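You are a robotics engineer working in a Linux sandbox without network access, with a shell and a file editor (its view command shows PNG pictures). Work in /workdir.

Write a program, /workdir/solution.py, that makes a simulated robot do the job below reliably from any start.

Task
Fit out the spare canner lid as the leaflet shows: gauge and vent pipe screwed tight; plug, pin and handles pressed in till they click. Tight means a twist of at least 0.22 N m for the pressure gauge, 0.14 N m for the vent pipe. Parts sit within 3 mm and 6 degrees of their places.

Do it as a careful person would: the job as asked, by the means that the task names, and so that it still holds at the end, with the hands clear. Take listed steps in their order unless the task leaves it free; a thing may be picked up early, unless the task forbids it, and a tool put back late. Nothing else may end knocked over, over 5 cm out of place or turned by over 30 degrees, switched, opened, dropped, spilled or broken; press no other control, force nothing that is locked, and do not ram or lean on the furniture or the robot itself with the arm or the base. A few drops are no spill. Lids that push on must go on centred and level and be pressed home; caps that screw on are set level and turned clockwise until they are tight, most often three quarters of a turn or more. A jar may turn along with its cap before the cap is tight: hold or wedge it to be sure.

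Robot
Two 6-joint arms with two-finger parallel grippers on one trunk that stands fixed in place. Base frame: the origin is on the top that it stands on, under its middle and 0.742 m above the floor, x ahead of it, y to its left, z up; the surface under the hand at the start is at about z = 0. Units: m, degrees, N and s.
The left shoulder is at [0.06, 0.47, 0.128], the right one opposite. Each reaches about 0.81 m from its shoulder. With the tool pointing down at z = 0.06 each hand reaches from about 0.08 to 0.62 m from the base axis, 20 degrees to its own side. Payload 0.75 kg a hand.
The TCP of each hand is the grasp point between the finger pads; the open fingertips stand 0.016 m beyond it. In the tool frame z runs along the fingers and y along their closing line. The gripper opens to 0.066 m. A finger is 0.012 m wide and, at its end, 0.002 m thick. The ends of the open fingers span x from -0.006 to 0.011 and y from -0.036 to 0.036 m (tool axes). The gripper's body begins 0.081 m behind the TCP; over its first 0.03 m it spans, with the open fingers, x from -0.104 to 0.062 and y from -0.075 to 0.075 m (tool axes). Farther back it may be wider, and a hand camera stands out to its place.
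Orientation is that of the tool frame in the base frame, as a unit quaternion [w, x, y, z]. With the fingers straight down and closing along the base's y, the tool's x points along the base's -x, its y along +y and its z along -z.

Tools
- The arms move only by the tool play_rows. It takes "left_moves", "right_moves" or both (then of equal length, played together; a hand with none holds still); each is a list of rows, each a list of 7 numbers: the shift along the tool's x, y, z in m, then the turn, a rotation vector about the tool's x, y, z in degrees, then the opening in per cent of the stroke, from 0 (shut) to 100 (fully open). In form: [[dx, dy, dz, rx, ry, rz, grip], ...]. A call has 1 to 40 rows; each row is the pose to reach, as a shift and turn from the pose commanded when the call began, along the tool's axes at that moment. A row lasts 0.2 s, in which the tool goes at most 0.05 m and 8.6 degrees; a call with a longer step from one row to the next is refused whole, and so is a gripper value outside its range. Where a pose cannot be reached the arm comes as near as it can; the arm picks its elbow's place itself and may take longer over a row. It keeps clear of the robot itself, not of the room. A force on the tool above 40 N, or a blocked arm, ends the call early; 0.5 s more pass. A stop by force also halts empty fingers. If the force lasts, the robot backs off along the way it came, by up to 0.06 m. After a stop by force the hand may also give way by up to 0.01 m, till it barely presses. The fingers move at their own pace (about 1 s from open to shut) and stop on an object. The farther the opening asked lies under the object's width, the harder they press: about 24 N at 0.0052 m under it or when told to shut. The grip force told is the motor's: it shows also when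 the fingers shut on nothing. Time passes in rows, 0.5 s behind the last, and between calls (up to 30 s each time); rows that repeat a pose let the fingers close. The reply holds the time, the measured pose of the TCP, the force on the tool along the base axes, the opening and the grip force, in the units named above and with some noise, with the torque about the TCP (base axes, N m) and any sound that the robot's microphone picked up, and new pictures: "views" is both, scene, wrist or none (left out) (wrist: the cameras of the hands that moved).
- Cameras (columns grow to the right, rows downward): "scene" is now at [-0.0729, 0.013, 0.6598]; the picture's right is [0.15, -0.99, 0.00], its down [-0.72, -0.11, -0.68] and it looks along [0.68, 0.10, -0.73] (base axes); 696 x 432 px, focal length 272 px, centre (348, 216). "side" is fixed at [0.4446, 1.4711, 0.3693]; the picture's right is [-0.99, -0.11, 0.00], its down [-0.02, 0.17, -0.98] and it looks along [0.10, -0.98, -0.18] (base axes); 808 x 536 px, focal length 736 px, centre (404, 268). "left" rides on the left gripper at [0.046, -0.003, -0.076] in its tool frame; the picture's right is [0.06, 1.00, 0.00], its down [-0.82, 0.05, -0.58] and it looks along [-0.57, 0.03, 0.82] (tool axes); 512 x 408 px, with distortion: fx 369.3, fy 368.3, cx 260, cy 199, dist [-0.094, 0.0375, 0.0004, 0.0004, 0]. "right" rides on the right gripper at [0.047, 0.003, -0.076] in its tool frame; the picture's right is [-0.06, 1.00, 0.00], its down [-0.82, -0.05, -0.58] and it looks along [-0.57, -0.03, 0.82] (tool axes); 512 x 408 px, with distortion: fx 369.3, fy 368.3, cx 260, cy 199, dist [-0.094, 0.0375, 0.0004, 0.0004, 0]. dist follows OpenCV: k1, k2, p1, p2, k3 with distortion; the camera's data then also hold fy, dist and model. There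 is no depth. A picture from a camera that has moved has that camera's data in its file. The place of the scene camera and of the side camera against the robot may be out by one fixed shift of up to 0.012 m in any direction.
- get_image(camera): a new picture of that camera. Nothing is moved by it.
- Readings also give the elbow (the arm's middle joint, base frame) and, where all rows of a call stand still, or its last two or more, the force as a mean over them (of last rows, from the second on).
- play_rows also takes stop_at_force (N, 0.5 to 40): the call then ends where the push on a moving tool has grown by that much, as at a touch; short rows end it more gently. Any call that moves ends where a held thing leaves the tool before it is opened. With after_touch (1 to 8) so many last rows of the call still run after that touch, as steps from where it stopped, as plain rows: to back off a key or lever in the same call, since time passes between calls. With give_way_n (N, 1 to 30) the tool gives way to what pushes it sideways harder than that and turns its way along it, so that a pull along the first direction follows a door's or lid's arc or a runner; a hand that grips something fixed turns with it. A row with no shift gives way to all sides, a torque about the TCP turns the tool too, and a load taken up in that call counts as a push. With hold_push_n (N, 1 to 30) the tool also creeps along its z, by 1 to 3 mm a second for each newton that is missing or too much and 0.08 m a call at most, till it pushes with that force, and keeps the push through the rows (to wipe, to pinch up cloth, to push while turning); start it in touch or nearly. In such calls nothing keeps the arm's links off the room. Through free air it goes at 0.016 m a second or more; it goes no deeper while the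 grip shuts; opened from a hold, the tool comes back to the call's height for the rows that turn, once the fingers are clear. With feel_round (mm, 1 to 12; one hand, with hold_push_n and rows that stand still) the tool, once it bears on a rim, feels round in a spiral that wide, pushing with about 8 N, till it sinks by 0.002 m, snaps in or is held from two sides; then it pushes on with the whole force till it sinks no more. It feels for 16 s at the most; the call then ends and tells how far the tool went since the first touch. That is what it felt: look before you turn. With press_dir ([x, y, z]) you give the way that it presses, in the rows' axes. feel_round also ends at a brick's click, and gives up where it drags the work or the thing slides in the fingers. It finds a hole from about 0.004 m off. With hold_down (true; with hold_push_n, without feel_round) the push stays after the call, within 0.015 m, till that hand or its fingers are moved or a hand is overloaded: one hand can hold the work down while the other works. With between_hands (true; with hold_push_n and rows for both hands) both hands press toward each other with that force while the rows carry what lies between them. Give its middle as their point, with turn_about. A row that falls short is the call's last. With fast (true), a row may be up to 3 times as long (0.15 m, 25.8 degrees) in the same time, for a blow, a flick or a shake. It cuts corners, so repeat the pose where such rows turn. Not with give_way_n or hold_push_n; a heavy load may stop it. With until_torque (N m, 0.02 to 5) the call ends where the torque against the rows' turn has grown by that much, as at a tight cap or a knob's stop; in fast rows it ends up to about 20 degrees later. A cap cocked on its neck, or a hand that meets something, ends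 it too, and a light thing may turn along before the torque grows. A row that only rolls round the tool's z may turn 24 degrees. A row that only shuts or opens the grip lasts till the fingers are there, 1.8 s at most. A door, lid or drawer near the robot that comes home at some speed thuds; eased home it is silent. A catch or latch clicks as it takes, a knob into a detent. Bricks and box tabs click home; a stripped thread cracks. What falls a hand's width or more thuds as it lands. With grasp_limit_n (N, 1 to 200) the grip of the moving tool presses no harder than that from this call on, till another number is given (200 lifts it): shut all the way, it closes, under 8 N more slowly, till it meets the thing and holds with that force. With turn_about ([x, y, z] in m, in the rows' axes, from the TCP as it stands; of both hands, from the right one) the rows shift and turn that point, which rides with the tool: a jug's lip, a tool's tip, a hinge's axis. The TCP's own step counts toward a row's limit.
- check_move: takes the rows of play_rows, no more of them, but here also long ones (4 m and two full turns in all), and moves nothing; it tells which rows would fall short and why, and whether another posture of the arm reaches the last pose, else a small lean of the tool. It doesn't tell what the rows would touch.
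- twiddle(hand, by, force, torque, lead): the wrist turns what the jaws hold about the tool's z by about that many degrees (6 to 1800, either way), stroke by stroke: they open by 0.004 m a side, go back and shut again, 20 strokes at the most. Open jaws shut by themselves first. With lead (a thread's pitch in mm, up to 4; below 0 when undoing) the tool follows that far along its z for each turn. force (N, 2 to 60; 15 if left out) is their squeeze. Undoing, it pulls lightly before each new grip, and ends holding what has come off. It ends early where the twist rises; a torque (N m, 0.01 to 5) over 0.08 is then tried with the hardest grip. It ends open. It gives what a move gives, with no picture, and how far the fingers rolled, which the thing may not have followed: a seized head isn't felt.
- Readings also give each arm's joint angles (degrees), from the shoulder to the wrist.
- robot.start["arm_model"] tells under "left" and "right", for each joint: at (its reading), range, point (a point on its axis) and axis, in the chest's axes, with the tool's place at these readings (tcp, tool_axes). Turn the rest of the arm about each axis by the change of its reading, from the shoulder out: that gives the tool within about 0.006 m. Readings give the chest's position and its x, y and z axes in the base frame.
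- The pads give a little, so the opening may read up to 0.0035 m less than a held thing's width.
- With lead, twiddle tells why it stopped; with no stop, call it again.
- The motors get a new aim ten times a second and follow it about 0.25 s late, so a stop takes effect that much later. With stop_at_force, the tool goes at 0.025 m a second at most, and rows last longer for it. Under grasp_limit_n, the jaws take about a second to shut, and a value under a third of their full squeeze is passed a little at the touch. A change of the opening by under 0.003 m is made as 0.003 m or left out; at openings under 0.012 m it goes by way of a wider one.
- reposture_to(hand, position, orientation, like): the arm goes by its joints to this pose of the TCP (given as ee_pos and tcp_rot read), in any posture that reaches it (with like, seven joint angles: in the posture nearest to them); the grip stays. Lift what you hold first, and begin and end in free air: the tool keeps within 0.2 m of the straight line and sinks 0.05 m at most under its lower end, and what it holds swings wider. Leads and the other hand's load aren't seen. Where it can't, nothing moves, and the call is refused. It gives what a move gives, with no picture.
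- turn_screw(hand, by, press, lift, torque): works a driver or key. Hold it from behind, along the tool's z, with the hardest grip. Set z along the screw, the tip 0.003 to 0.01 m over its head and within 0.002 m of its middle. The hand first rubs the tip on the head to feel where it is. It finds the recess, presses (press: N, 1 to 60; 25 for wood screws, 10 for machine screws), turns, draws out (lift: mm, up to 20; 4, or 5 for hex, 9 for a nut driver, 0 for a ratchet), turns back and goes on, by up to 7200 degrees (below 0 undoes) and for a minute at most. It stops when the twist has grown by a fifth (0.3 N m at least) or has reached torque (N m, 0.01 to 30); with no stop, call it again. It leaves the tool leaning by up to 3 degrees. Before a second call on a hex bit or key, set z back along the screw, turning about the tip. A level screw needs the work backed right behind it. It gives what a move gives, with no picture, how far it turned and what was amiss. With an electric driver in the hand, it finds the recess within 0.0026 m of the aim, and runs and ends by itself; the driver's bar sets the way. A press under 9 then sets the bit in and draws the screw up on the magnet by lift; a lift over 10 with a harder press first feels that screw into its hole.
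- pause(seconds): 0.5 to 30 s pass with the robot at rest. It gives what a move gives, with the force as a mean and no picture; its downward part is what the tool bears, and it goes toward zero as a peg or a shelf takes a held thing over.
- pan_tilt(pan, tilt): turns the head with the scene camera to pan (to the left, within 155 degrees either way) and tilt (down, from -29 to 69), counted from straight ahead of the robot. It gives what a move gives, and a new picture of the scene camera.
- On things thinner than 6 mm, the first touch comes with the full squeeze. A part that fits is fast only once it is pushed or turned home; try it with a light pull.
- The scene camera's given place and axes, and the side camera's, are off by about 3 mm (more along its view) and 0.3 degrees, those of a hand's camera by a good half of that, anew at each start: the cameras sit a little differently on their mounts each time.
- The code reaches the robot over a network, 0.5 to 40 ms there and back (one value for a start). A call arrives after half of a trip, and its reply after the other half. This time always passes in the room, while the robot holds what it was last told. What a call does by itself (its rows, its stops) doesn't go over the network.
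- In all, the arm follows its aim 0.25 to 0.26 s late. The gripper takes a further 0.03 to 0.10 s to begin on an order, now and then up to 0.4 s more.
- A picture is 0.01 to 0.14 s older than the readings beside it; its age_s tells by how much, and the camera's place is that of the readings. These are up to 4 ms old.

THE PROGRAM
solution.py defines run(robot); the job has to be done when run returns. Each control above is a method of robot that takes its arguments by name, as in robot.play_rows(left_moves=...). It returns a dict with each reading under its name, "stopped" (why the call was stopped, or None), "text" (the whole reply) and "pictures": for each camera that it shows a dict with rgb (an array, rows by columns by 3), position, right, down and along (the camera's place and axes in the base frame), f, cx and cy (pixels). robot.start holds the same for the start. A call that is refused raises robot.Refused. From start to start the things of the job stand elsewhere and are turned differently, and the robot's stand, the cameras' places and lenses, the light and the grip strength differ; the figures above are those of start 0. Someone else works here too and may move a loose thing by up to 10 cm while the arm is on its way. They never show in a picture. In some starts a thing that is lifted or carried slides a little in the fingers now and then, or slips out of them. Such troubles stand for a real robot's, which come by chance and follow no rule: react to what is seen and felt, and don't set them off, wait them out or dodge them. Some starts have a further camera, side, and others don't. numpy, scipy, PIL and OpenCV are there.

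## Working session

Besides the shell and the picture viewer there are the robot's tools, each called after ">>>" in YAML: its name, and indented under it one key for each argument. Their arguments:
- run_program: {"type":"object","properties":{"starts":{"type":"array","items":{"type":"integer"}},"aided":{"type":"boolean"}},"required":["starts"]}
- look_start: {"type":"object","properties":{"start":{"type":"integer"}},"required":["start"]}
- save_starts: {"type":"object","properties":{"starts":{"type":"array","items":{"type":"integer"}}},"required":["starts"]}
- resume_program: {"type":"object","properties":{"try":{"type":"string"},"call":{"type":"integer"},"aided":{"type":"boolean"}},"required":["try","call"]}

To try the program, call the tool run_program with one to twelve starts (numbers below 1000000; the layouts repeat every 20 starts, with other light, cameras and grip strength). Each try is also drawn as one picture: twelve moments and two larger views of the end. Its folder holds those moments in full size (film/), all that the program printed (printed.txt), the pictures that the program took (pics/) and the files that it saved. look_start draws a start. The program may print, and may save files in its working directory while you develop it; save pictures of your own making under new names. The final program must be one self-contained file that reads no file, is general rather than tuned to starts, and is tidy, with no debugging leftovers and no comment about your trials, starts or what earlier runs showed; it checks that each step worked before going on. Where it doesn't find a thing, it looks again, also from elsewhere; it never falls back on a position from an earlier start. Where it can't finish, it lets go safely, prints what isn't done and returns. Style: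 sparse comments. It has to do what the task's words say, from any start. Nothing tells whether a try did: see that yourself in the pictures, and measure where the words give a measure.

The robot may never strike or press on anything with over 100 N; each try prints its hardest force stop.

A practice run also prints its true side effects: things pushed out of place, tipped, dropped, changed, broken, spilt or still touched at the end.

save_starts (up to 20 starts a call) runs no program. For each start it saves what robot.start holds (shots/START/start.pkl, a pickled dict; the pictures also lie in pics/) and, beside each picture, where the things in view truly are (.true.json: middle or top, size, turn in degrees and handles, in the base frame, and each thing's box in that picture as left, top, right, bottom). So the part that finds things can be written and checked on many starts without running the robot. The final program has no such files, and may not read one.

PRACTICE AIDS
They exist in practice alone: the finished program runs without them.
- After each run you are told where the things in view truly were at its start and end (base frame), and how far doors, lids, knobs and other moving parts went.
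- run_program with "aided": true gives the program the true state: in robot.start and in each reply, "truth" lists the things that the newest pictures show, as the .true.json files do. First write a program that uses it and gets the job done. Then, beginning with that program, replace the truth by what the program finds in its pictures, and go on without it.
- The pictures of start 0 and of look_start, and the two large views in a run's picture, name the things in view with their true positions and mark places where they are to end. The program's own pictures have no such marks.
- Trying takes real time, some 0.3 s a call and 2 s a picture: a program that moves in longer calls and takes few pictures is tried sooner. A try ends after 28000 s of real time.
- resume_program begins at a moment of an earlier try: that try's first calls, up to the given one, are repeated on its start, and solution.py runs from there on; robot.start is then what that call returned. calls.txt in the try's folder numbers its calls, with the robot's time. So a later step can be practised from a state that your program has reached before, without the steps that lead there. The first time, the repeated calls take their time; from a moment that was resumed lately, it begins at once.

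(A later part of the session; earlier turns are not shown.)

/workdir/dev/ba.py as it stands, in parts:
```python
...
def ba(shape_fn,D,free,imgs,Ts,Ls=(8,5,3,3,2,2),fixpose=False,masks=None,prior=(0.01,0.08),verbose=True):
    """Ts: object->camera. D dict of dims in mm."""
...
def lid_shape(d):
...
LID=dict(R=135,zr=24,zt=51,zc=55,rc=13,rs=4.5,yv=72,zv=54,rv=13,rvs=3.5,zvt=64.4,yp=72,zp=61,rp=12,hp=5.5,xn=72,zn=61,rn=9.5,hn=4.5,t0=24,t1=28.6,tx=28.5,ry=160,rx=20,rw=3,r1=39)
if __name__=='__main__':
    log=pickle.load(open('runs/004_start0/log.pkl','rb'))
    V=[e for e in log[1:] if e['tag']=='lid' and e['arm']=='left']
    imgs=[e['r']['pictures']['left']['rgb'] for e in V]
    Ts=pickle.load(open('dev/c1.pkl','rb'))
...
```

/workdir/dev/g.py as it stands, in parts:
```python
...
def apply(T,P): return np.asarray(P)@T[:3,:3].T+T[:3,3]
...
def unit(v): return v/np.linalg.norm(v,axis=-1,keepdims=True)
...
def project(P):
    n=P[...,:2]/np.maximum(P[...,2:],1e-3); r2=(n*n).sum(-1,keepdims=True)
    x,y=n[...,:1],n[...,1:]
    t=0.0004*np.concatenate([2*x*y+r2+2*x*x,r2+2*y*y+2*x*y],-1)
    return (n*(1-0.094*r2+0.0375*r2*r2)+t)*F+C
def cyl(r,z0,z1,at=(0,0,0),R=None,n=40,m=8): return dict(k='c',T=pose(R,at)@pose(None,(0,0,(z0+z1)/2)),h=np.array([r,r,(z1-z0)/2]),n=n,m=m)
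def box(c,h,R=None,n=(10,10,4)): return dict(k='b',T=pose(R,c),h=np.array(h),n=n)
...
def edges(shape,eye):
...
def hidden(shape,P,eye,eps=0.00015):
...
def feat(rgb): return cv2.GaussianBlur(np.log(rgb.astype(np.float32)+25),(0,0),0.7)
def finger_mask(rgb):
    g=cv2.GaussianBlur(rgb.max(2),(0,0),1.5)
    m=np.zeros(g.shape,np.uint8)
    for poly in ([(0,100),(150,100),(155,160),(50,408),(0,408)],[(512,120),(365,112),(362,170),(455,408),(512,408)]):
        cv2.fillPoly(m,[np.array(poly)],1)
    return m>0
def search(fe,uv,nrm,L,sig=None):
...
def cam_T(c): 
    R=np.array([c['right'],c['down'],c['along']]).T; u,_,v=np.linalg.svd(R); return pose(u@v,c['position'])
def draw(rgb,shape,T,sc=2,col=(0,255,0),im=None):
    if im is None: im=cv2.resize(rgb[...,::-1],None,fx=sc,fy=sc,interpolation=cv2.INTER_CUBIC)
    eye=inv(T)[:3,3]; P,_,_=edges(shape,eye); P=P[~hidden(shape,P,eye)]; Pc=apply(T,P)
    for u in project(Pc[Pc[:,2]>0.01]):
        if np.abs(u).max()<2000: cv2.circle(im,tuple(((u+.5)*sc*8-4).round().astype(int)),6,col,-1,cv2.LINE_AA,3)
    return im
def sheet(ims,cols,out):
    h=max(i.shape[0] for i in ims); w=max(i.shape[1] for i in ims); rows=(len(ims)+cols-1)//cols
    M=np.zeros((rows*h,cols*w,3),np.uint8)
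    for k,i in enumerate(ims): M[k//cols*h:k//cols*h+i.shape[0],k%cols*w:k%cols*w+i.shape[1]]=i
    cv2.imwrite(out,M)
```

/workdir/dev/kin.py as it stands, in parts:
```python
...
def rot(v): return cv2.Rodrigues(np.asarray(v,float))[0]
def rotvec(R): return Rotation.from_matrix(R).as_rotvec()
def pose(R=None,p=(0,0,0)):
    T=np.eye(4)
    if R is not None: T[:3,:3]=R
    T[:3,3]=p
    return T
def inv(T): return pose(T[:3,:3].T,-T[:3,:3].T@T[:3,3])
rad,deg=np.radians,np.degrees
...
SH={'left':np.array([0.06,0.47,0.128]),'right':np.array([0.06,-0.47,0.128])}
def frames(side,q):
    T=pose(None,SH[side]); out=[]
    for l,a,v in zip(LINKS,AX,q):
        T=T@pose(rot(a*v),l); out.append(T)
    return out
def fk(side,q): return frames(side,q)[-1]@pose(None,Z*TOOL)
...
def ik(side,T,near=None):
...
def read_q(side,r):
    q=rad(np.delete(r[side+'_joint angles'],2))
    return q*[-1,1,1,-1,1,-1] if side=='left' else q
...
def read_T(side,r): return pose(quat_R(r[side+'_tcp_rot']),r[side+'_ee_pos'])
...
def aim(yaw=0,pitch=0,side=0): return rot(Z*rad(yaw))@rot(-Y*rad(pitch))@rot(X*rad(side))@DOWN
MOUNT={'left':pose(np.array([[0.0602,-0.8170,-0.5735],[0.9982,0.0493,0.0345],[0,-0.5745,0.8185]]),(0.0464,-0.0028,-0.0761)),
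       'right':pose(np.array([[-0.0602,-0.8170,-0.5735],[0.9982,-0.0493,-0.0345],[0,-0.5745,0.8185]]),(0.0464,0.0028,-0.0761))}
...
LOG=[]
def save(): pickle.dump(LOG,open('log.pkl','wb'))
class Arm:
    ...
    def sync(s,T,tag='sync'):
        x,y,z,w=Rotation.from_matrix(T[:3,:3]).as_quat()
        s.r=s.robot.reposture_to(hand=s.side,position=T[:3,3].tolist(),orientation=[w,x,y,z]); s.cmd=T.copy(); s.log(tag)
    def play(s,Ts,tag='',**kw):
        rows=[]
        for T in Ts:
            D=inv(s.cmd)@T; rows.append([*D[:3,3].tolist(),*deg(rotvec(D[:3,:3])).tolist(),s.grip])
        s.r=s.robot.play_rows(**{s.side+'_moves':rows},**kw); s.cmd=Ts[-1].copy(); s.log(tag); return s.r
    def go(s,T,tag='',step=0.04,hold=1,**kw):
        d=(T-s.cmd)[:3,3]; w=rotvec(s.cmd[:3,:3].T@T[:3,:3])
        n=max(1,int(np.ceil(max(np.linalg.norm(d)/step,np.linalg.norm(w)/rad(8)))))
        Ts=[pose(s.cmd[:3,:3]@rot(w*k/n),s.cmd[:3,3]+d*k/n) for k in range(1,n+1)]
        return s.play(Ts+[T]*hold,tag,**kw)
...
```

```bash
cd /workdir; cat > dev/f1.py <<'E'
import sys; sys.path.insert(0,'dev')
from kin import *
for run,side in (('0','left'),('1','right')):
    log=pickle.load(open(f'runs/005_start{run}/log.pkl','rb'))
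    E=[e for e in log if e['arm']==side and e['tag'] in('step','pause','sync')][1:]
    T0=E[0]['cmd']; q0=ik(side,T0); print(deg(q0))
    B=rot(Z*q0[0])
    for e in E[:23]:
        r=e['r']; m=read_T(side,r)
        print(e['tag'],r['time_s'],((e['cmd']-T0)[:3,3]@B*1000).round(1),((m-e['cmd'])[:3,3]@B*1000).round(1),deg(read_q(side,r)-ik(side,e['cmd'])).round(1),(r[side+'_contact_force']@B).round(1),(r[side+'_wrist_torque']@B).round(2))
E
python3 dev/f1.py
```

```text
[-59.0362  48.8931  25.3846   0.     105.7223  -9.0362]
sync 72.0 [0. 0. 0.] [ -2.1  -2.5 -10.2] [-0.3  0.3  1.4  0.2 -0.2 -0.3] [-9.9 -0.5 -2.2] [ 0.03 -0.07  0.04]
step 72.9 [-0.3  3.9 -1.4] [ -1.   -3.4 -10.1] [-0.3  1.   0.1 -0.1  0.3 -0.3] [-1.6 -0.3  0.1] [-0.04  0.07  0.01]
step 73.8 [-0.6  7.8 -2.8] [ -1.   -1.9 -18. ] [-0.2  0.8  1.9 -0.2 -0.8  0. ] [6.  0.1 0.9] [-0.07  0.04  0.02]
step 74.5 [-0.9 11.7 -4.1] [ -1.6  -2.4 -16.7] [-0.2  0.5  2.4 -0.2 -0.9  0.1] [-2.  -0.9 -1.2] [-0.   -0.02  0.04]
step 75.2 [-1.3 15.6 -5.5] [ -2.1  -2.9 -14.3] [-0.2  0.1  2.6 -0.2 -1.  -0.2] [-2.8 -0.2 -0.7] [-0.06  0.02 -0.02]
step 76.0 [-1.7 19.5 -6.9] [ -1.7  -2.  -10.3] [-0.2  0.6  0.9 -0.1 -0.  -0.1] [-10.9  -0.5  -2.9] [-0.07 -0.05  0.08]
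step 76.7 [-2.1 23.3 -8.2] [  0.1  -1.7 -11.5] [-0.1  0.4  1.4 -0.3 -0.8  0. ] [ 3.  -0.3  1.3] [-0.06  0.02  0.  ]
step 77.4 [-2.6 27.2 -9.6] [ -0.1  -1.9 -11.5] [-0.2  1.3 -0.2 -0.2  0.4  0. ] [ 2.1 -1.   0.8] [-0.06  0.08 -0.04]
step 78.2 [-2.1 23.3 -8.2] [ -0.6   1.4 -23.4] [ 0.1  1.4  2.  -0.1 -1.   0.3] [10.   0.2  1. ] [ 0.04 -0.   -0.03]
step 79.0 [-1.7 19.5 -6.9] [ -1.1   4.  -13. ] [ 0.3  1.4 -0.1  0.2  0.6  0.4] [-8.2  0.1 -2. ] [ 0.05 -0.07 -0.05]
step 79.7 [-1.3 15.6 -5.5] [ -0.6   3.9 -20.8] [0.3 1.9 0.4 0.2 0.1 0.2] [10.9  0.6  1.5] [ 0.06  0.06 -0.02]
step 80.4 [-0.9 11.7 -4.1] [ -1.    2.5 -22.2] [0.2 2.2 0.1 0.  0.4 0.1] [9.1 0.6 0.8] [ 0.01  0.07 -0.02]
step 81.2 [-0.6  7.8 -2.8] [ -1.2   2.6 -21.1] [0.1 2.1 0.2 0.3 0.5 0.2] [ 3.2  0.2 -0.1] [ 0.04  0.05 -0.04]
step 82.0 [-0.3  3.9 -1.4] [  0.1   3.3 -21.2] [ 0.3  2.3 -0.2  0.   0.4  0.2] [11.   1.   0.3] [0.07 0.02 0.03]
step 83.0 [-0.  0. -0.] [  0.2   0.8 -19.1] [ 0.   2.1 -0.3  0.1  0.5  0.3] [ 9.8 -0.6  1.7] [ 0.05  0.05 -0.02]
step 83.7 [ 0.2 -3.9  1.4] [ -1.    3.2 -20.4] [ 0.2  2.3 -0.4  0.3  0.9  0.2] [-1.9  0.5 -3.1] [ 0.02 -0.07 -0.07]
step 84.5 [ 0.4 -7.8  2.8] [ -0.4   2.9 -22.3] [ 0.3  2.   0.5 -0.   0.1  0.1] [10.9  1.1  1.9] [ 0.05  0.04 -0.03]
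step 85.2 [  0.6 -11.7   4.2] [ -0.4   2.5 -21.6] [ 0.2  1.2  1.9  0.2 -0.8  0.2] [12.2 -0.2  0.9] [0.04 0.03 0.04]
step 85.9 [  0.7 -15.7   5.6] [ -0.2   3.1 -12.7] [0.2 1.3 0.1 0.1 0.3 0.2] [2.9 0.4 2.1] [ 0.07  0.05 -0.06]
step 86.7 [  0.8 -19.6   7. ] [  0.3   2.2 -20.7] [ 0.1  1.7  0.7  0.3 -0.2  0. ] [10.9 -0.   0.9] [ 0.07  0.05 -0.06]
step 87.6 [  0.9 -23.5   8.4] [ -0.4   2.7 -22.6] [0.2 1.9 0.7 0.2 0.1 0.3] [-0.9 -0.  -2.6] [ 0.03 -0.07 -0.05]
step 88.4 [  0.9 -27.5   9.9] [  1.    3.2 -20.8] [ 0.2  2.3 -0.3  0.2  0.4  0.1] [ 9.9 -0.2  1.3] [0.05 0.05 0.04]
step 89.2 [  0.9 -23.5   8.4] [  0.4  -0.6 -23.3] [-0.1  1.9  0.9 -0.1 -0.4 -0.2] [12.  -0.2  1.7] [-0.04 -0.    0.  ]
[68.3049 29.7349 59.747   0.     90.5181 18.3049]
sync 186.3 [0. 0. 0.] [-3.7  0.1 -9.7] [-0.   0.3  1.4  0.  -0.2 -0.4] [-8.3  0.3 -1.8] [ 0.03 -0.07  0.05]
step 187.1 [ 0.1  3.7 -1. ] [-3.3 -2.1 -9. ] [-0.3  0.5  1.   0.1  0.1 -0.3] [-8.9  0.4 -1.9] [-0.02 -0.07  0.08]
step 187.8 [ 0.3  7.3 -2.1] [-3.4 -2.4 -7.7] [-0.2  0.2  1.3 -0.2 -0.3 -0.2] [-4.4 -0.  -0.8] [-0.1   0.09  0.11]
step 188.5 [ 0.4 11.  -3.1] [-3.3 -2.7 -8.8] [-0.2  0.2  1.5 -0.2 -0.5 -0.4] [-4.5 -0.6 -0.8] [-0.06  0.09  0.09]
step 189.2 [ 0.4 14.7 -4.2] [-4.  -2.9 -9. ] [-0.3  0.1  1.7 -0.1 -0.5 -0.5] [-8.3 -0.8 -2. ] [-0.04 -0.03  0.08]
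step 190.0 [ 0.4 18.3 -5.2] [-3.6 -2.  -9.4] [-0.2  0.3  1.5  0.  -0.3 -0.6] [-8.6 -0.6 -2. ] [-0.04 -0.05  0.1 ]
step 190.7 [ 0.4 22.  -6.2] [-2. -2. -9.] [-0.2  0.7  0.7  0.1  0.1 -0.2] [-7.4 -1.2 -1.9] [-0.04 -0.07  0.06]
step 191.7 [ 0.4 25.7 -7.2] [-2.  -2.3 -8.8] [-0.2  0.6  0.8 -0.2 -0.  -0.1] [-7.5 -0.7 -2.3] [-0.04 -0.06  0.11]
step 192.4 [ 0.4 22.  -6.2] [ -1.1   1.3 -11.2] [0.1 1.1 0.4 0.1 0.1 0.2] [5.1 0.4 1.5] [ 0.03  0.03 -0.03]
step 193.1 [ 0.4 18.3 -5.2] [ -0.4   2.3 -13. ] [0.1 1.4 0.3 0.3 0.1 0.4] [5.6 1.5 1.4] [-0.01  0.04 -0.02]
step 193.9 [ 0.4 14.7 -4.2] [ -0.    2.5 -14.6] [ 0.3  1.7  0.1 -0.1  0.2  0.2] [8.6 0.9 1.6] [ 0.05  0.09 -0.07]
step 194.6 [ 0.4 11.  -3.1] [ -0.1   2.3 -18.2] [ 0.3  2.   0.3 -0.1 -0.   0.3] [10.8  0.4  1.5] [ 0.04  0.06 -0.08]
step 195.3 [ 0.3  7.3 -2.1] [  0.    3.2 -19.5] [ 0.3  2.3 -0.   0.1  0.3  0.3] [ 4.8  0.3 -0.1] [ 0.01 -0.04 -0.1 ]
step 196.1 [ 0.1  3.7 -1. ] [  0.3   3.7 -19.1] [ 0.3  2.   0.4  0.2 -0.2  0.4] [7.6 0.2 0.3] [ 0.03  0.01 -0.09]
step 196.8 [-0. -0.  0.] [ -0.6   3.  -19.8] [0.3 2.3 0.1 0.2 0.4 0.5] [ 3.3  1.1 -1.8] [ 0.01 -0.08 -0.09]
step 197.5 [-0.2 -3.7  1.1] [  0.1   3.  -17.8] [0.2 2.  0.1 0.3 0.2 0.1] [9.2 0.1 1.4] [ 0.05  0.07 -0.09]
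step 198.3 [-0.4 -7.3  2.1] [  0.1   2.8 -18.4] [ 0.3  2.2 -0.1  0.2  0.5  0.2] [10.9  0.6  0.9] [ 0.03  0.1  -0.1 ]
step 199.0 [ -0.6 -11.    3.2] [  0.6   3.4 -17.9] [ 0.4  2.2 -0.1 -0.   0.4  0.5] [8.1 0.8 0.5] [ 0.07  0.11 -0.12]
step 199.7 [ -0.9 -14.6   4.2] [  0.6   1.9 -17.2] [ 0.3  2.1 -0.1 -0.1  0.3  0.3] [9.9 0.3 1.3] [ 0.02  0.06 -0.06]
step 200.5 [ -1.2 -18.3   5.3] [  0.5   1.7 -18.4] [ 0.2  2.3 -0.2  0.1  0.6  0.3] [ 6.7  0.2 -0.1] [ 0.01 -0.03 -0.06]
step 201.2 [ -1.5 -22.    6.4] [  0.6   2.2 -18.4] [ 0.2  1.9  0.4  0.3 -0.2  0.4] [ 9.4 -0.   0.8] [ 0.03  0.06 -0.07]
step 201.9 [ -1.9 -25.6   7.5] [  0.7   2.9 -18.7] [0.2 2.1 0.1 0.4 0.1 0.1] [ 7.9 -0.1  0.9] [ 0.04  0.01 -0.05]
step 202.7 [ -1.5 -22.    6.4] [ -0.7  -1.2 -17.2] [-0.1  1.7  0.6 -0.1 -0.2 -0.2] [ 4.7 -0.9 -0.6] [-0.07 -0.1   0.08]
```

```bash
cd /workdir; cat dev/kin.py > solution.py; cat >> solution.py <<'E'

def run(robot):
    A={s:Arm(robot,s) for s in SH}
    LOG.append(dict(arm=None,tag='start',r=robot.start))
    park={'left':pose(aim(-20),(0.3,0.42,0.28)),'right':pose(aim(20),(0.3,-0.42,0.28))}
    for s in A: A[s].sync(park[s])
    a=A['left']; s='left'
    T0=pose(aim(-50),(0.345,-0.005,0.162)); a.go(T0,'go'); B=rot(Z*ik(s,T0)[0])
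    def pz(t=0.5): a.r=robot.pause(seconds=t); a.log('pause')
    for k in range(3): pz()
    for k in range(4): a.play([T0],'zero')
    for k in range(2): a.play([T0]*5,'zero5')
    for ax in (2,0):
        for k in list(range(1,9))+list(range(7,-9,-1))+list(range(-7,1)):
            a.play([pose(None,B[:,ax]*0.002*k)@T0],'step')
            if k%4==0: pz()
    print(a.r['text'])
    save()
E
cat > dev/f1.py <<'E'
import sys; sys.path.insert(0,'dev')
from kin import *
log=pickle.load(open(sys.argv[1]+'/log.pkl','rb')); side='left'
E=[e for e in log if e['arm']==side][1:]
T0=E[0]['cmd']; q0=ik(side,T0); print(deg(q0))
B=rot(Z*q0[0])
for e in E:
    r=e['r']; m=read_T(side,r)
    print(e['tag'][:5].ljust(5),r['time_s'],((e['cmd']-T0)[[0,1,2],3]@B*1000).round(1)[[0,2]],((m-T0)[:3,3]@B*1000).round(1)[[0,2]],deg(read_q(side,r)-ik(side,e['cmd'])).round(1)[[1,2,4]],(r[side+'_contact_force']@B).round(1)[[0,2]],(r[side+'_wrist_torque']@B).round(2)[1])
E
```

```text
(no output)
```

>>> run_program:
  starts: [0]
  aided: true

```text
start 0: the program ran to its end; ended at 78 s after 92 calls; force stops 0; side effects: none; picture: runs/006_start0/film.png
truly, at the start (base frame, m): gauge washer middle [0.445, -0.315, 0.022], turned -90.0 degrees; regulator weight middle [0.483, 0.219, 0.037], turned 171.0 degrees; weight ring middle [0.37, 0.23, 0.024], turned -90.0 degrees; weight ring middle [0.37, 0.315, 0.024], turned -90.0 degrees; pressure gauge middle [0.514, -0.273, 0.023], turned -19.0 degrees; vent pipe middle [0.196, 0.298, 0.026], turned -145.0 degrees; safety plug middle [0.543, -0.19, 0.01], turned -31.0 degrees; lock pin middle [0.438, -0.403, 0.007], turned -169.0 degrees; lid handle middle [0.298, 0.24, 0.023], turned -31.0 degrees; lid handle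 middle [0.226, -0.272, 0.023], turned 142.0 degrees; spare canner lid middle [0.345, -0.005, 0.042], turned -90.0 degrees; canner board middle [0.355, -0.005, 0.016], turned -90.0 degrees; canner leaflet middle [0.632, 0.2, 0.133], turned -91.0 degrees
truly, at the end (base frame, m): gauge washer middle [0.445, -0.315, 0.022], turned -90.0 degrees; regulator weight middle [0.483, 0.219, 0.037], turned 171.0 degrees; weight ring middle [0.37, 0.23, 0.024], turned -90.0 degrees; weight ring middle [0.37, 0.315, 0.024], turned -90.0 degrees; pressure gauge middle [0.514, -0.273, 0.023], turned -19.0 degrees; vent pipe middle [0.196, 0.298, 0.026], turned -145.0 degrees; safety plug middle [0.543, -0.19, 0.01], turned -31.0 degrees; lock pin middle [0.438, -0.403, 0.007], turned -169.0 degrees; lid handle middle [0.298, 0.24, 0.023], turned -31.0 degrees; lid handle middle [0.226, -0.272, 0.023], turned 142.0 degrees; spare canner lid middle [0.345, -0.005, 0.042], turned -90.0 degrees; canner board middle [0.355, -0.005, 0.016], turned -90.0 degrees; canner leaflet middle [0.632, 0.2, 0.133], turned -91.0 degrees
!! step [-0.0035  0.0066 -0.0248] None 
!! step [-0.0034  0.0067 -0.0253] None 
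!! step [-0.0035  0.0069 -0.0249] None 
!! pause [-0.0035  0.007  -0.0251] None 
!! step [-0.0036  0.0067 -0.0255] None 
!! step [-0.004   0.0074 -0.0258] None 
!! step [-0.0037  0.0069 -0.0252] None 
!! step [-0.004   0.0072 -0.025 ] None 
!! pause [-0.0041  0.0074 -0.0252] None 
!! step [-0.0039  0.0072 -0.0244] None 
!! step [-0.0044  0.0074 -0.0238] None 
!! step [-0.0045  0.008  -0.0234] None 
time_s: 78.4
left_ee_pos: [0.3398, 0.0043, 0.149]
left_tcp_rot: [-0.011, 0.423, 0.906, 0.008]
left_contact_force: [-4.7, 8.3, -2.3]
left_mean force: [-5.66, 8.95, -2.6]
left_wrist_torque: [-0.06, -0.03, 0.04]
left_finger_gap: 0.066
left_grip_force: 0.0
left_joint angles: [59.0, 44.5, 0.0, 36.2, -0.1, 100.8, 8.9]
left_elbow: [0.1901, 0.253, 0.3]
right_ee_pos: [0.2995, -0.42, 0.276]
right_tcp_rot: [-0.009, -0.174, 0.985, -0.002]
right_contact_force: [0.4, 0.3, -0.1]
right_mean force: [0.09, 0.25, 0.04]
right_wrist_torque: [0.01, 0.0, -0.03]
right_finger_gap: 0.066
right_grip_force: 0.0
right_joint angles: [11.9, -20.3, 0.0, 101.5, -0.1, 99.8, -8.2]
right_elbow: [0.013, -0.48, 0.43]
chest position: [-0.0, -0.0001, 0.1281]
chest axes: [[1.0, 0.0, 0.0], [0.0, 1.0, 0.0], [0.0, 0.0, 1.0]]
head pan, tilt: [8.5, 46.8]
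```

```bash
cd /workdir; python3 dev/f1.py $(ls -d runs/*_start0 | tail -1) | sed 's/  */ /g'
```

```text
[-59.0362 48.8931 25.3846 0. 105.7223 -9.0362]
go 6.0 [0. 0.] [ -2.9 -11.1] [-0.3 2.7 -0.9] [-10.5 -2.5] -0.01
pause 7.0 [0. 0.] [ -2.7 -11.1] [-0.2 2.6 -0.8] [-9.4 -2.6] -0.07
pause 8.0 [0. 0.] [ -2.6 -11.1] [-0.2 2.6 -0.8] [-9.3 -2.1] -0.1
pause 9.1 [0. 0.] [ -2.6 -11.1] [-0.2 2.5 -0.8] [-9.1 -2.1] -0.04
zero 9.8 [0. 0.] [ -2.6 -11.1] [-0.2 2.5 -0.8] [-10. -2.5] -0.1
zero 10.5 [0. 0.] [ -2.6 -11.1] [-0.2 2.5 -0.8] [-8.9 -1.7] -0.07
zero 11.2 [0. 0.] [ -2.5 -11.1] [-0.1 2.5 -0.8] [-6.8 -2.1] -0.09
zero 12.0 [0. 0.] [ -2.4 -11.1] [-0.1 2.4 -0.8] [-7.9 -2. ] -0.05
zero5 13.5 [0. 0.] [ -2.3 -11.2] [-0.1 2.4 -0.8] [-7.4 -1.8] -0.05
zero5 15.0 [0. 0.] [ -2.3 -11.2] [-0.1 2.4 -0.8] [-7. -1.9] -0.03
step 15.8 [0. 2.] [-1.9 -9. ] [ 0.2 1.9 -0.5] [-10.5 -2.9] -0.07
step 16.5 [0. 4.] [-1.3 -6.6] [0.7 0.7 0.2] [-9.3 -2. ] -0.04
step 17.2 [0. 6.] [-1.3 -4.5] [ 0.3 1.4 -0.2] [-9.2 -3.4] -0.06
step 18.1 [0. 8.] [-1.2 -2.1] [1. 0. 0.6] [-7.7 -1.8] -0.01
pause 19.1 [0. 8.] [-0.9 -1.6] [ 1.3 -0.6 0.9] [-7.2 -1.1] -0.04
step 19.9 [ 0. 10.] [-0.9 0.3] [ 1.2 -0.5 0.8] [-4.3 -0.4] -0.07Traceback (most recent call last):
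  File "/workdir/dev/f1.py", line 9, in <module>
    print(e['tag'][:5].ljust(5),r['time_s'],((e['cmd']-T0)[[0,1,2],3]@B*1000).round(1)[[0,2]],((m-T0)[:3,3]@B*1000).round(1)[[0,2]],deg(read_q(side,r)-ik(side,e['cmd'])).round(1)[[1,2,4]],(r[side+'_contact_force']@B).round(1)[[0,2]],(r[side+'_wrist_torque']@B).round(2)[1])
                                                                                                                                        ~~~~~~~~~~~~~~^~~~~~~~~~~~~~~~~~
TypeError: unsupported operand type(s) for -: 'float' and 'NoneType'
```

```bash
cd /workdir; cat > dev/c3.py <<'E'
import sys; sys.path.insert(0,'dev')
from ba import *
import kin
def responses(fe,sig,grow):
    f=cv2.GaussianBlur(fe,(0,0),sig); gx=cv2.Sobel(f,-1,1,0)/8*sig; gy=cv2.Sobel(f,-1,0,1)/8*sig
    xx,yy,xy=(gx*gx).sum(2),(gy*gy).sum(2),(gx*gy).sum(2); out=[]
    k=cv2.getStructuringElement(cv2.MORPH_ELLIPSE,(2*grow+1,)*2)
    for a in np.arange(8)*np.pi/8:
        c,s=np.cos(a),np.sin(a); e=c*c*xx+2*c*s*xy+s*s*yy
        out.append(cv2.GaussianBlur(cv2.dilate(e/(e+6*(xx+yy-e)+0.03**2),k),(0,0),grow*0.6+.3))
    return np.array(out)
def visible(sh,T,mask):
    eye=inv(T)[:3,3]; P,Tg,_=edges(sh,eye); Pc=apply(T,P); uv=project(Pc)
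    ok=~hidden(sh,P,eye)&(Pc[:,2]>0.02)&(uv>3).all(1)&(uv<[508,404]).all(1)
    ok[ok]=~mask[uv[ok,1].astype(int),uv[ok,0].astype(int)]
    t=unit(project(apply(T,P[ok]+Tg[ok]*1e-4))-uv[ok])
    return P[ok],uv[ok],t[:,::-1]*[1,-1]
def quality(sh,T,fe,mask):
    P,uv,nr=visible(sh,T,mask); off,w=search(fe,uv,nr,2); return (w*np.exp(-off**2/1.0)).mean()
def locate(sh,T,rgb,span=6):
    fe=feat(rgb); mask=finger_mask(rgb); Rm=responses(fe,1.0,3); Rm[:,mask]=0.3; Rm[:,[0,-1]]=0.3; Rm[:,:,[0,-1]]=0.3
    P,uv,nr=visible(sh,T,mask&False); b=(np.round(np.arctan2(nr[:,1],nr[:,0])/np.pi*8).astype(int))%8
    g=np.radians(np.arange(-span,span+.1,0.75)); H=np.array(np.meshgrid(g,g,g[::3],[-.008,0,.008])).reshape(4,-1).T
    Rs=Rotation.from_rotvec(H[:,:3]).as_matrix(); Pc=apply(T,P)[::2]
    u=project(np.einsum('hij,nj->hni',Rs,Pc)+H[:,3,None,None]*Z).round().astype(int)
    sc=Rm[b[::2],np.clip(u[...,1],0,407),np.clip(u[...,0],0,511)].mean(1)
    best=None; taken=[]
    for i in np.argsort(-sc)[:300]:
        if any(np.abs(H[i,:2]-H[j,:2]).max()<np.radians(1.4) for j in taken): continue
        taken.append(i)
        _,(T2,)=ba(lambda d:sh,{},[],[rgb],[pose(Rs[i],H[i,3]*Z)@T],Ls=(10,7,5,3,2),verbose=False)
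        q=quality(sh,T2,fe,mask)
        if best is None or q>best[0]: best=(q,T2)
        if len(taken)>=4: break
    return best
if __name__=='__main__':
    D=dict(R=135,zr=26,zt=52,zc=56,rc=14,rs=4.4,yv=72,zv=54,rv=13,rvs=3,zvt=65,yp=72,zp=61,rp=12,hp=5.5,xn=72,zn=61,rn=9,hn=4,t0=21,t1=28,tx=29,ry=161,rx=20,rw=2.8,r1=40)
    sh=lid_shape({k:v/1000 for k,v in D.items()}); out=[]
    for run in ('005_start0','005_start1'):
        log=pickle.load(open(f'runs/{run}/log.pkl','rb'))
        lid=[np.array(t['centre']) for t in log[0]['r']['truth'] if t['name']=='spare canner lid'][0]*[1,1,0]
        for side in ('left','right'):
            for k,e in enumerate([e for e in log if e['arm']==side and e['tag']=='cal'][:18]):
                c=e['r']['pictures'][side]; T0=cam_T(c)
                q,T=locate(sh,inv(T0)@pose(None,lid),c['rgb']); Tc=pose(None,lid)@inv(T)
                print(run,side,k,round(q,2),((Tc-T0)[:3,3]*1000).round(1),np.degrees(rotvec(Tc[:3,:3]@T0[:3,:3].T)).round(1))
                out.append(dict(run=run,side=side,k=k,q=q,T=T,T0=T0,lid=lid,rgb=c['rgb'],cmd=e['cmd']))
    pickle.dump(out,open('dev/c3.pkl','wb'))
E
time python3 dev/c3.py | sed 's/  */ /g;s/005_start//' | paste - - 
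```

```text
0 left 0 0.59 [3.2 3.9 4.7] [1. 1.4 2.6]	0 left 1 0.6 [2.5 1.6 4.8] [1.9 1.3 2.7]
0 left 2 0.49 [ 2.3 2.9 -0.9] [1. 2.3 2.7]	0 left 3 0.58 [2.9 0.1 5. ] [2. 0.6 3. ]
0 left 4 0.59 [2.6 5.9 2.3] [0.7 1.4 3.3]	0 left 5 0.6 [4.9 1.9 2.9] [0.9 1.7 3.2]
0 left 6 0.57 [3.7 0.9 0.4] [1.5 0. 3.1]	0 left 7 0.59 [2.6 2.7 5.7] [1.8 1.7 2.4]
0 left 8 0.56 [1. 5.6 2.1] [0.6 2.6 2.6]	0 left 9 0.61 [-0.3 2.6 2.9] [ 0.9 -0.1 3.6]
0 left 10 0.59 [3.8 3.2 4.9] [1.8 1.7 2.7]	0 left 11 0.64 [2.3 5.1 2.2] [0.7 0.6 3.4]
0 left 12 0.58 [0.8 4.8 1.7] [0.5 2.6 2.5]	0 left 13 0.59 [2. 2.2 4.5] [1.6 1. 2.9]
0 left 14 0.58 [1.4 5.3 0. ] [0.4 2.3 2.9]	0 left 15 0.58 [3.2 3.1 1.3] [0.8 0.9 3.4]
0 left 16 0.54 [2.8 1.1 3.1] [1.3 0. 3.1]	0 left 17 0.6 [2.4 3.5 4.5] [1.5 0.4 3.2]
0 right 0 0.54 [-0.2 -6.6 1.5] [-0.2 3.9 -4.1]	0 right 1 0.59 [ 1. -4.3 4. ] [-0.9 3.5 -4.1]
0 right 2 0.59 [ 3. -0.7 6.5] [-0.9 3.2 -3. ]	0 right 3 0.56 [ 0.5 -8.4 -0.7] [ 1.5 3.8 -3.6]
0 right 4 0.6 [ 4.4 -4. 7.7] [ 0.2 3.7 -2.7]	0 right 5 0.56 [-1.2 -6.3 1.5] [ 1.1 3.7 -3.8]
0 right 6 0.58 [ 4.1 -9.5 -0.4] [ 1.4 4. -2.7]	0 right 7 0.39 [-0.7 -1. -4.1] [ 1.1 3.7 -4.4]
0 right 8 0.41 [-2. -2.9 9.7] [ 1.1 3.4 -3.4]	0 right 9 0.54 [ 0.8 -4.2 1.7] [-0.1 2.8 -4.4]
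0 right 10 0.56 [ 0.8 -3.7 4.7] [ 0.4 3.2 -4.1]	0 right 11 0.61 [ 3.9 -6.9 5.8] [ 1.3 3.2 -2.2]
0 right 12 0.64 [ 9.1 -6.6 11. ] [ 1.4 3.6 -2.6]	0 right 13 0.55 [-1.2 -5.3 1.5] [ 0.1 3.2 -4.7]
0 right 14 0.56 [-0.1 -5.7 1.5] [ 1.3 3.4 -4. ]	0 right 15 0.58 [ 4.6 -1.5 10.9] [-0.6 2.8 -2.9]
0 right 16 0.51 [ 1.1 -6.6 3.4] [ 1.1 4.2 -3.8]	0 right 17 0.56 [5. 1.8 4.4] [-0.9 3.8 -4. ]
1 left 0 0.57 [9.1 5.6 4.9] [ 0.1 3.5 -1.1]	1 left 1 0.57 [8.2 6.6 5.1] [ 0.7 3.4 -0.7]
1 left 2 0.51 [5.2 7.7 3.3] [ 0.6 2.2 -1. ]	1 left 3 0.53 [1.1 7.7 1.2] [-1.2 1. -1.8]
1 left 4 0.52 [6.6 8.2 2.2] [ 1.1 2.5 -0.5]	1 left 5 0.54 [6.7 6.5 2.5] [-1. 2.7 -1.1]
1 left 6 0.47 [5. 5.1 4.7] [ 0.8 2.6 -0.6]	1 left 7 0.58 [7.6 9.8 8.1] [ 0.4 2.5 -1.9]
1 left 8 0.55 [5.9 8.4 2.7] [ 0.7 2.7 -0.4]	1 left 9 0.54 [9.8 4.5 5.5] [-0.3 3.2 -1.5]
1 left 10 0.51 [5.1 9.4 2.5] [ 1.3 1.7 -0.2]	1 left 11 0.54 [6.2 6.5 3.7] [-0.9 2.8 -1.2]
1 left 12 0.62 [6.4 9.7 7.5] [-0.5 2. -1.6]	1 left 13 0.53 [6.9 6.8 8.5] [ 2. 2.8 -0.2]
1 left 14 0.62 [8.4 7.4 8. ] [-0.1 3.1 -1.3]	1 left 15 0.63 [ 3.4 11.2 7. ] [-0.6 2.2 -0.9]
1 left 16 0.6 [7.5 8.2 3.4] [-0.5 3.2 -0.9]	1 left 17 0.54 [ 6.7 7. 10.3] [ 1.6 3.3 -0.9]
1 right 0 0.65 [-2.6 3.8 6.3] [ 3. 1.3 -2.1]	1 right 1 0.63 [-8.1 -2.9 -0.9] [ 3.3 2.7 -1.8]
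1 right 2 0.65 [-2.7 4.5 5.9] [ 3.2 2.3 -2.1]	1 right 3 0.69 [-4.2 7.4 4.2] [ 2.6 2. -2.8]
1 right 4 0.68 [-1.6 5.4 6.1] [ 2.7 2.2 -2.3]	1 right 5 0.6 [-10.3 0.7 0.3] [ 3.3 2.4 -2.4]
1 right 6 0.66 [-6.6 -1.3 -2. ] [ 3. 2.8 -1.9]	1 right 7 0.64 [-4.3 2.8 5.3] [ 3.3 1.1 -3. ]
1 right 8 0.62 [-6.6 -0.8 0.8] [ 3.1 0.6 -3. ]	1 right 9 0.65 [3. 3.6 8.1] [ 2.2 0.7 -3.7]
1 right 10 0.63 [-6.3 -3. -0. ] [ 3.8 1.8 -2.1]	1 right 11 0.55 [-4.2 -1.6 -0.9] [ 3.4 1.1 -3.3]
1 right 12 0.6 [-1.2 0. 5.6] [ 3.1 0.7 -2.8]	1 right 13 0.69 [-8.2 2.3 1.5] [ 2.9 1.9 -2.2]
1 right 14 0.58 [-4.4 -4. -1.4] [ 3.6 1. -2.6]	1 right 15 0.66 [-7.6 1.2 1.7] [ 3.1 0.6 -2.9]
1 right 16 0.68 [-4. 4.7 4.8] [ 3. 1.6 -2.3]	1 right 17 0.62 [-5.1 -1.6 1.1] [ 3.4 1.3 -2.2]
real	0m53.409s
user	0m47.473s
sys	0m4.820s
```

```bash
cd /workdir; cat > dev/c4.py <<'E'
import sys; sys.path.insert(0,'dev')
from kin import *
from scipy.optimize import least_squares
def twist(x): return pose(rot(x[3:6]),x[:3])
V=pickle.load(open('dev/c3.pkl','rb'))
def grav(side,q):
    fr=frames(side,q); c=[(1,fr[1]@[0.02,0,0.2,1],0.8),(2,fr[2]@[0,0,0.1,1],0.35),(3,fr[3]@[0,0,0.05,1],0.4),(4,fr[4]@[0,0,0.05,1],0.12),(5,fr[5]@[-0.005,0,-0.02,1],0.6)]
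    return np.array([sum(np.cross(p[:3]-fr[j][:3,3],-9.8*m*Z)@(fr[j][:3,:3]@AX[j]) for i,p,m in c if i>=j) for j in range(6)])
for run in ('005_start0','005_start1'):
  for side in SH:
    W=[v for v in V if v['run']==run and v['side']==side and v['q']>0.45]
    for v in W:
        v['qr']=ik(side,v['T0']@inv(MOUNT[side])); v['g']=grav(side,v['qr']); qc=ik(side,v['cmd']); v['w']=qc-v['qr']
        v['Tc']=pose(None,v['lid'])@inv(v['T'])
    def res(x,use):
        r=[]
        for v in W:
            dq=x[:6]+use[0]*x[12:18]*v['g']+use[1]*x[18:24]*np.tanh(v['w']/rad(0.1))*[1,0,0,1,0,1]+use[2]*x[24:30]*np.tanh(v['g']/0.03)
            T=fk(side,v['qr']+dq)@twist(x[6:12])@MOUNT[side]
            # error as seen at the lid point 0.2 m along the view
            E=T@inv(v['Tc']); p=v['Tc']@[0,0,0.2,1]
            r+=list(((E@p)-p)[:3]*1000)+list(deg(rotvec(E[:3,:3]))*3)
        return np.r_[r,x[:6]/0.1,x[6:9]/0.005,x[9:12]/0.01,x[12:]/0.05]
    for use in ((0,0,0),(1,0,0),(1,1,0),(1,1,1)):
        s=least_squares(res,np.zeros(30),args=(use,),loss='soft_l1'); r=s.fun[:6*len(W)].reshape(-1,6); x=s.x
        print(run[-1],side,use,'rms mm',r[:,:3].std(0).round(2),'deg',(r[:,3:].std(0)/3).round(2),'off',deg(x[:6]).round(1),'mount',(x[6:9]*1000).round(1),deg(x[9:12]).round(1))
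        if sum(use)>=2: print('      sag',deg(x[12:18]).round(2),'play',deg(x[18:24]).round(2),deg(x[24:]).round(2))
print(np.array([v['g'] for v in W]).std(0),np.array([v['g'] for v in W]).mean(0))
E
python3 dev/c4.py | sed 's/  */ /g'
```

```text
0 left (0, 0, 0) rms mm [0.41 1.16 0.96] deg [0.26 0.27 0.13] off [ 0.8 0.5 -0.5 -0.5 1.7 -2.3] mount [ 0.8 1.1 -2.8] [ 0. 0.1 -0. ]
0 left (1, 0, 0) rms mm [0.35 0.91 0.88] deg [0.26 0.27 0.09] off [ 0.7 0.9 -1.2 -0.5 1.5 -2.3] mount [ 1. 1.2 -3.8] [ 0. 0.1 -0. ]
0 left (1, 1, 0) rms mm [0.36 0.86 0.89] deg [0.26 0.25 0.1 ] off [ 0.7 0.9 -1.1 -0.5 1.5 -2.3] mount [ 1.1 1.3 -3.9] [-0. 0.1 -0. ]
 sag [-0. -0.06 0.21 -1.57 0.16 0.52] play [-0.04 -0. -0. -0.13 0. -0.02] [0. 0. 0. 0. 0. 0.]
0 left (1, 1, 1) rms mm [0.35 0.85 0.89] deg [0.26 0.25 0.09] off [ 0.7 0.7 -0.9 -0.5 1.6 -2.3] mount [ 1. 1.3 -3.4] [-0. 0.1 -0. ]
 sag [ 0. -0.06 0.2 -1.02 0.6 0.02] play [-0.04 0. 0. -0.14 -0. -0. ] [-0. 0.19 -0.23 -0.07 -0.04 0.48]
0 right (0, 0, 0) rms mm [0.47 0.74 0.87] deg [0.48 0.32 0.24] off [-1.9 0.1 -0.2 3.8 1.9 1. ] mount [ 0.2 -0.2 -2.1] [ 0.2 -0.4 0. ]
0 right (1, 0, 0) rms mm [0.47 0.79 0.73] deg [0.49 0.31 0.23] off [-1.9 0.5 -0.6 3.8 1.9 1. ] mount [ 0.3 -0.3 -2.7] [ 0.2 -0.5 0. ]
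0 right (1, 1, 0) rms mm [0.46 0.81 0.72] deg [0.49 0.3 0.22] off [-1.9 0.5 -0.6 3.7 1.9 1. ] mount [ 0.5 -0.3 -2.6] [ 0.2 -0.4 0. ]
 sag [-0. -0.06 0.11 -0.25 -0.5 -0.46] play [ 0.01 -0. -0. -0.05 0. 0.04] [0. 0. 0. 0. 0. 0.]
0 right (1, 1, 1) rms mm [0.49 0.78 0.73] deg [0.49 0.29 0.21] off [-1.9 0.4 -0.6 3.7 1.8 1. ] mount [ 0.5 -0.3 -3.2] [ 0.2 -0.4 0. ]
 sag [ 0. -0.06 0.21 -0.48 -0.25 -0.02] play [ 0.01 -0. -0. -0.05 0. 0.03] [-0. 0.1 -0.16 0.01 -0.08 -0.47]
1 left (0, 0, 0) rms mm [0.57 0.75 0.86] deg [0.38 0.46 0.19] off [ 1.5 -0.1 -0.1 -1.8 2.1 2.8] mount [ 1.4 2.3 -3. ] [ 0.3 -0.1 0. ]
1 left (1, 0, 0) rms mm [0.56 0.73 0.61] deg [0.39 0.47 0.19] off [ 1.5 0.2 0. -1.8 2.1 2.8] mount [ 1.5 2.3 -2.9] [ 0.3 -0.2 0. ]
1 left (1, 1, 0) rms mm [0.6 0.69 0.6 ] deg [0.38 0.48 0.17] off [ 1.5 0.2 -0. -1.8 2.2 2.8] mount [ 1.4 2.3 -2.7] [ 0.3 -0.2 0. ]
 sag [-0. -0.05 -0.06 0.29 -0.01 0.12] play [ 0.01 -0. 0. -0.03 0. -0.08] [0. 0. 0. 0. 0. 0.]
1 left (1, 1, 1) rms mm [0.61 0.62 0.63] deg [0.38 0.48 0.17] off [ 1.5 0.1 -0.3 -1.8 2.2 2.8] mount [ 1.4 2.4 -2.7] [ 0.3 -0.2 0. ]
 sag [-0. -0.05 0.03 -0.22 0.54 0. ] play [ 0.01 0. 0. -0.02 0. -0.08] [ 0. 0.03 -0.07 0.08 -0.1 0.09]
1 right (0, 0, 0) rms mm [0.7 1.33 1.1 ] deg [0.23 0.26 0.22] off [-0.4 -1. 1.2 3. -2.4 1.5] mount [ 1.1 1.9 -3.2] [-0.2 -0.2 0. ]
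1 right (1, 0, 0) rms mm [0.45 1.03 0.75] deg [0.31 0.28 0.16] off [-0.4 -1.6 1.2 3. -2.1 1.5] mount [ 0.9 2.1 -1.7] [-0.2 -0.1 0. ]
1 right (1, 1, 0) rms mm [0.45 1.04 0.74] deg [0.31 0.27 0.15] off [-0.4 -1.6 1.1 3. -2.1 1.5] mount [ 0.9 2.1 -1.8] [-0.2 -0.1 0. ]
 sag [ 0. 0.1 -0.02 1.52 -0.24 -0.03] play [ 0.02 -0. 0. 0.02 0. -0.05] [0. 0. 0. 0. 0. 0.]
1 right (1, 1, 1) rms mm [0.48 0.96 0.75] deg [0.31 0.26 0.15] off [-0.4 -1.3 0.4 3. -2.2 1.5] mount [ 1. 2.1 -1.8] [-0.2 -0. 0. ]
 sag [-0. 0.1 0.15 1.87 0.76 -0. ] play [ 0.02 -0. -0. 0.01 -0. -0.04] [-0. -0.32 0.1 -0.06 -0.17 -0.03]
[0. 0.9683 0.0906 0.1327 0.0941 0.0073] [ 0. 5.7465 3.2802 -0.0129 -0.0913 -0.0014]
```

```bash
cd /workdir; cat > dev/c5.py <<'E'
import sys; sys.path.insert(0,'dev')
from ba import *
import ba as B
V=pickle.load(open('dev/c3.pkl','rb'))
D0,T0=pickle.load(open('dev/c2.pkl','rb'))
log=pickle.load(open('runs/004_start0/log.pkl','rb'))
I0=[e['r']['pictures']['left']['rgb'] for e in log[1:] if e['tag']=='lid' and e['arm']=='left']
def lid2(d):
    s=lid_shape(d)
    for k,sg in ((9,1),(11,-1)):
        s[k]=box((0,sg*(0.12+d['ty'])/2,(d['t0']+d['t1'])/2),(d['tx'],(d['ty']-0.12)/2,(d['t1']-d['t0'])/2),n=(20,20,1))
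    s[2]=cyl(d['rs'],d['zc'],d['zs'],n=16,m=6)
    return s
D=dict(R=135,zr=26,zt=52,zc=56,rc=14,rs=4.4,yv=72,zv=54,rv=13,rvs=3,zvt=65,yp=72,zp=61,rp=12,hp=5.5,xn=72,zn=61,rn=9,hn=4,t0=21,t1=28,tx=29,ry=161,rx=20,rw=2.8,r1=40,ty=176,zs=71)
W=[v for v in V if v['q']>0.45]
D,Ts=ba(lid2,D,[k for k in D if k not in('yp','zs')],[v['rgb'] for v in W]+I0,[v['T'] for v in W]+T0,Ls=(4,3,3,3,2,2,2,2),verbose=False)
print({k:round(float(v),2) for k,v in D.items()})
for v,T in zip(W,Ts): v['T']=T
pickle.dump(V,open('dev/c3.pkl','wb'))
sh=lid2({k:v/1000 for k,v in D.items()})
sheet([draw(W[k]['rgb'],sh,Ts[k],1.5)[::-1,::-1] for k in (1,22,40,60)],2,'view/a.png')
E
time python3 dev/c5.py; python3 dev/c4.py | sed 's/  */ /g' | grep -E "0, 0\)"
```

```text
{'R': 134.85, 'zr': 25.87, 'zt': 53.09, 'zc': 56.41, 'rc': 13.99, 'rs': 4.19, 'yv': 72.06, 'zv': 55.26, 'rv': 13.03, 'rvs': 3.01, 'zvt': 65.48, 'yp': 72.0, 'zp': 61.6, 'rp': 12.01, 'hp': 5.35, 'xn': 72.06, 'zn': 61.58, 'rn': 9.02, 'hn': 3.89, 't0': 20.84, 't1': 28.25, 'tx': 28.86, 'ry': 160.4, 'rx': 19.59, 'rw': 2.65, 'r1': 40.2, 'ty': 175.8, 'zs': 71.0}
0 left (0, 0, 0) rms mm [0.55 0.85 0.85] deg [0.2 0.16 0.16] off [ 0.8 0.4 -0.5 -0.5 1.6 -2.2] mount [ 0.2 1.1 -3.2] [ 0. 0.3 -0. ]
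0 left (1, 0, 0) rms mm [0.46 0.66 0.72] deg [0.24 0.14 0.12] off [ 0.8 0.8 -1.2 -0.5 1.5 -2.2] mount [ 0.5 1.2 -4.1] [ 0. 0.3 -0. ]
0 right (0, 0, 0) rms mm [0.56 0.67 0.81] deg [0.31 0.25 0.17] off [-1.9 -0. -0.2 3.8 1.9 1. ] mount [-0.2 -0.5 -2.3] [ 0.2 -0.2 0. ]
0 right (1, 0, 0) rms mm [0.53 0.66 0.73] deg [0.32 0.25 0.17] off [-1.9 0.2 -0.5 3.9 1.8 1. ] mount [-0.2 -0.5 -3. ] [ 0.2 -0.3 0. ]
1 left (0, 0, 0) rms mm [0.58 0.7 0.84] deg [0.28 0.42 0.18] off [ 1.5 -0.2 -0.1 -1.8 2. 2.7] mount [ 1.2 2.3 -3.1] [ 0.4 -0.2 0. ]
1 left (1, 0, 0) rms mm [0.56 0.68 0.67] deg [0.3 0.43 0.17] off [ 1.5 0.1 0.2 -1.8 2.2 2.7] mount [ 1.3 2.3 -2.7] [ 0.3 -0.2 0. ]
1 right (0, 0, 0) rms mm [0.64 1.38 1.03] deg [0.17 0.16 0.21] off [-0.4 -1.1 1.2 3. -2.4 1.5] mount [ 0.6 1.9 -3. ] [-0.2 0. 0. ]
1 right (1, 0, 0) rms mm [0.41 1.04 0.57] deg [0.26 0.17 0.16] off [-0.4 -1.8 1.2 2.9 -2.1 1.5] mount [ 0.5 2.1 -1.4] [-0.3 0.1 0. ]
real	1m7.648s
user	2m10.132s
sys	0m0.574s
```

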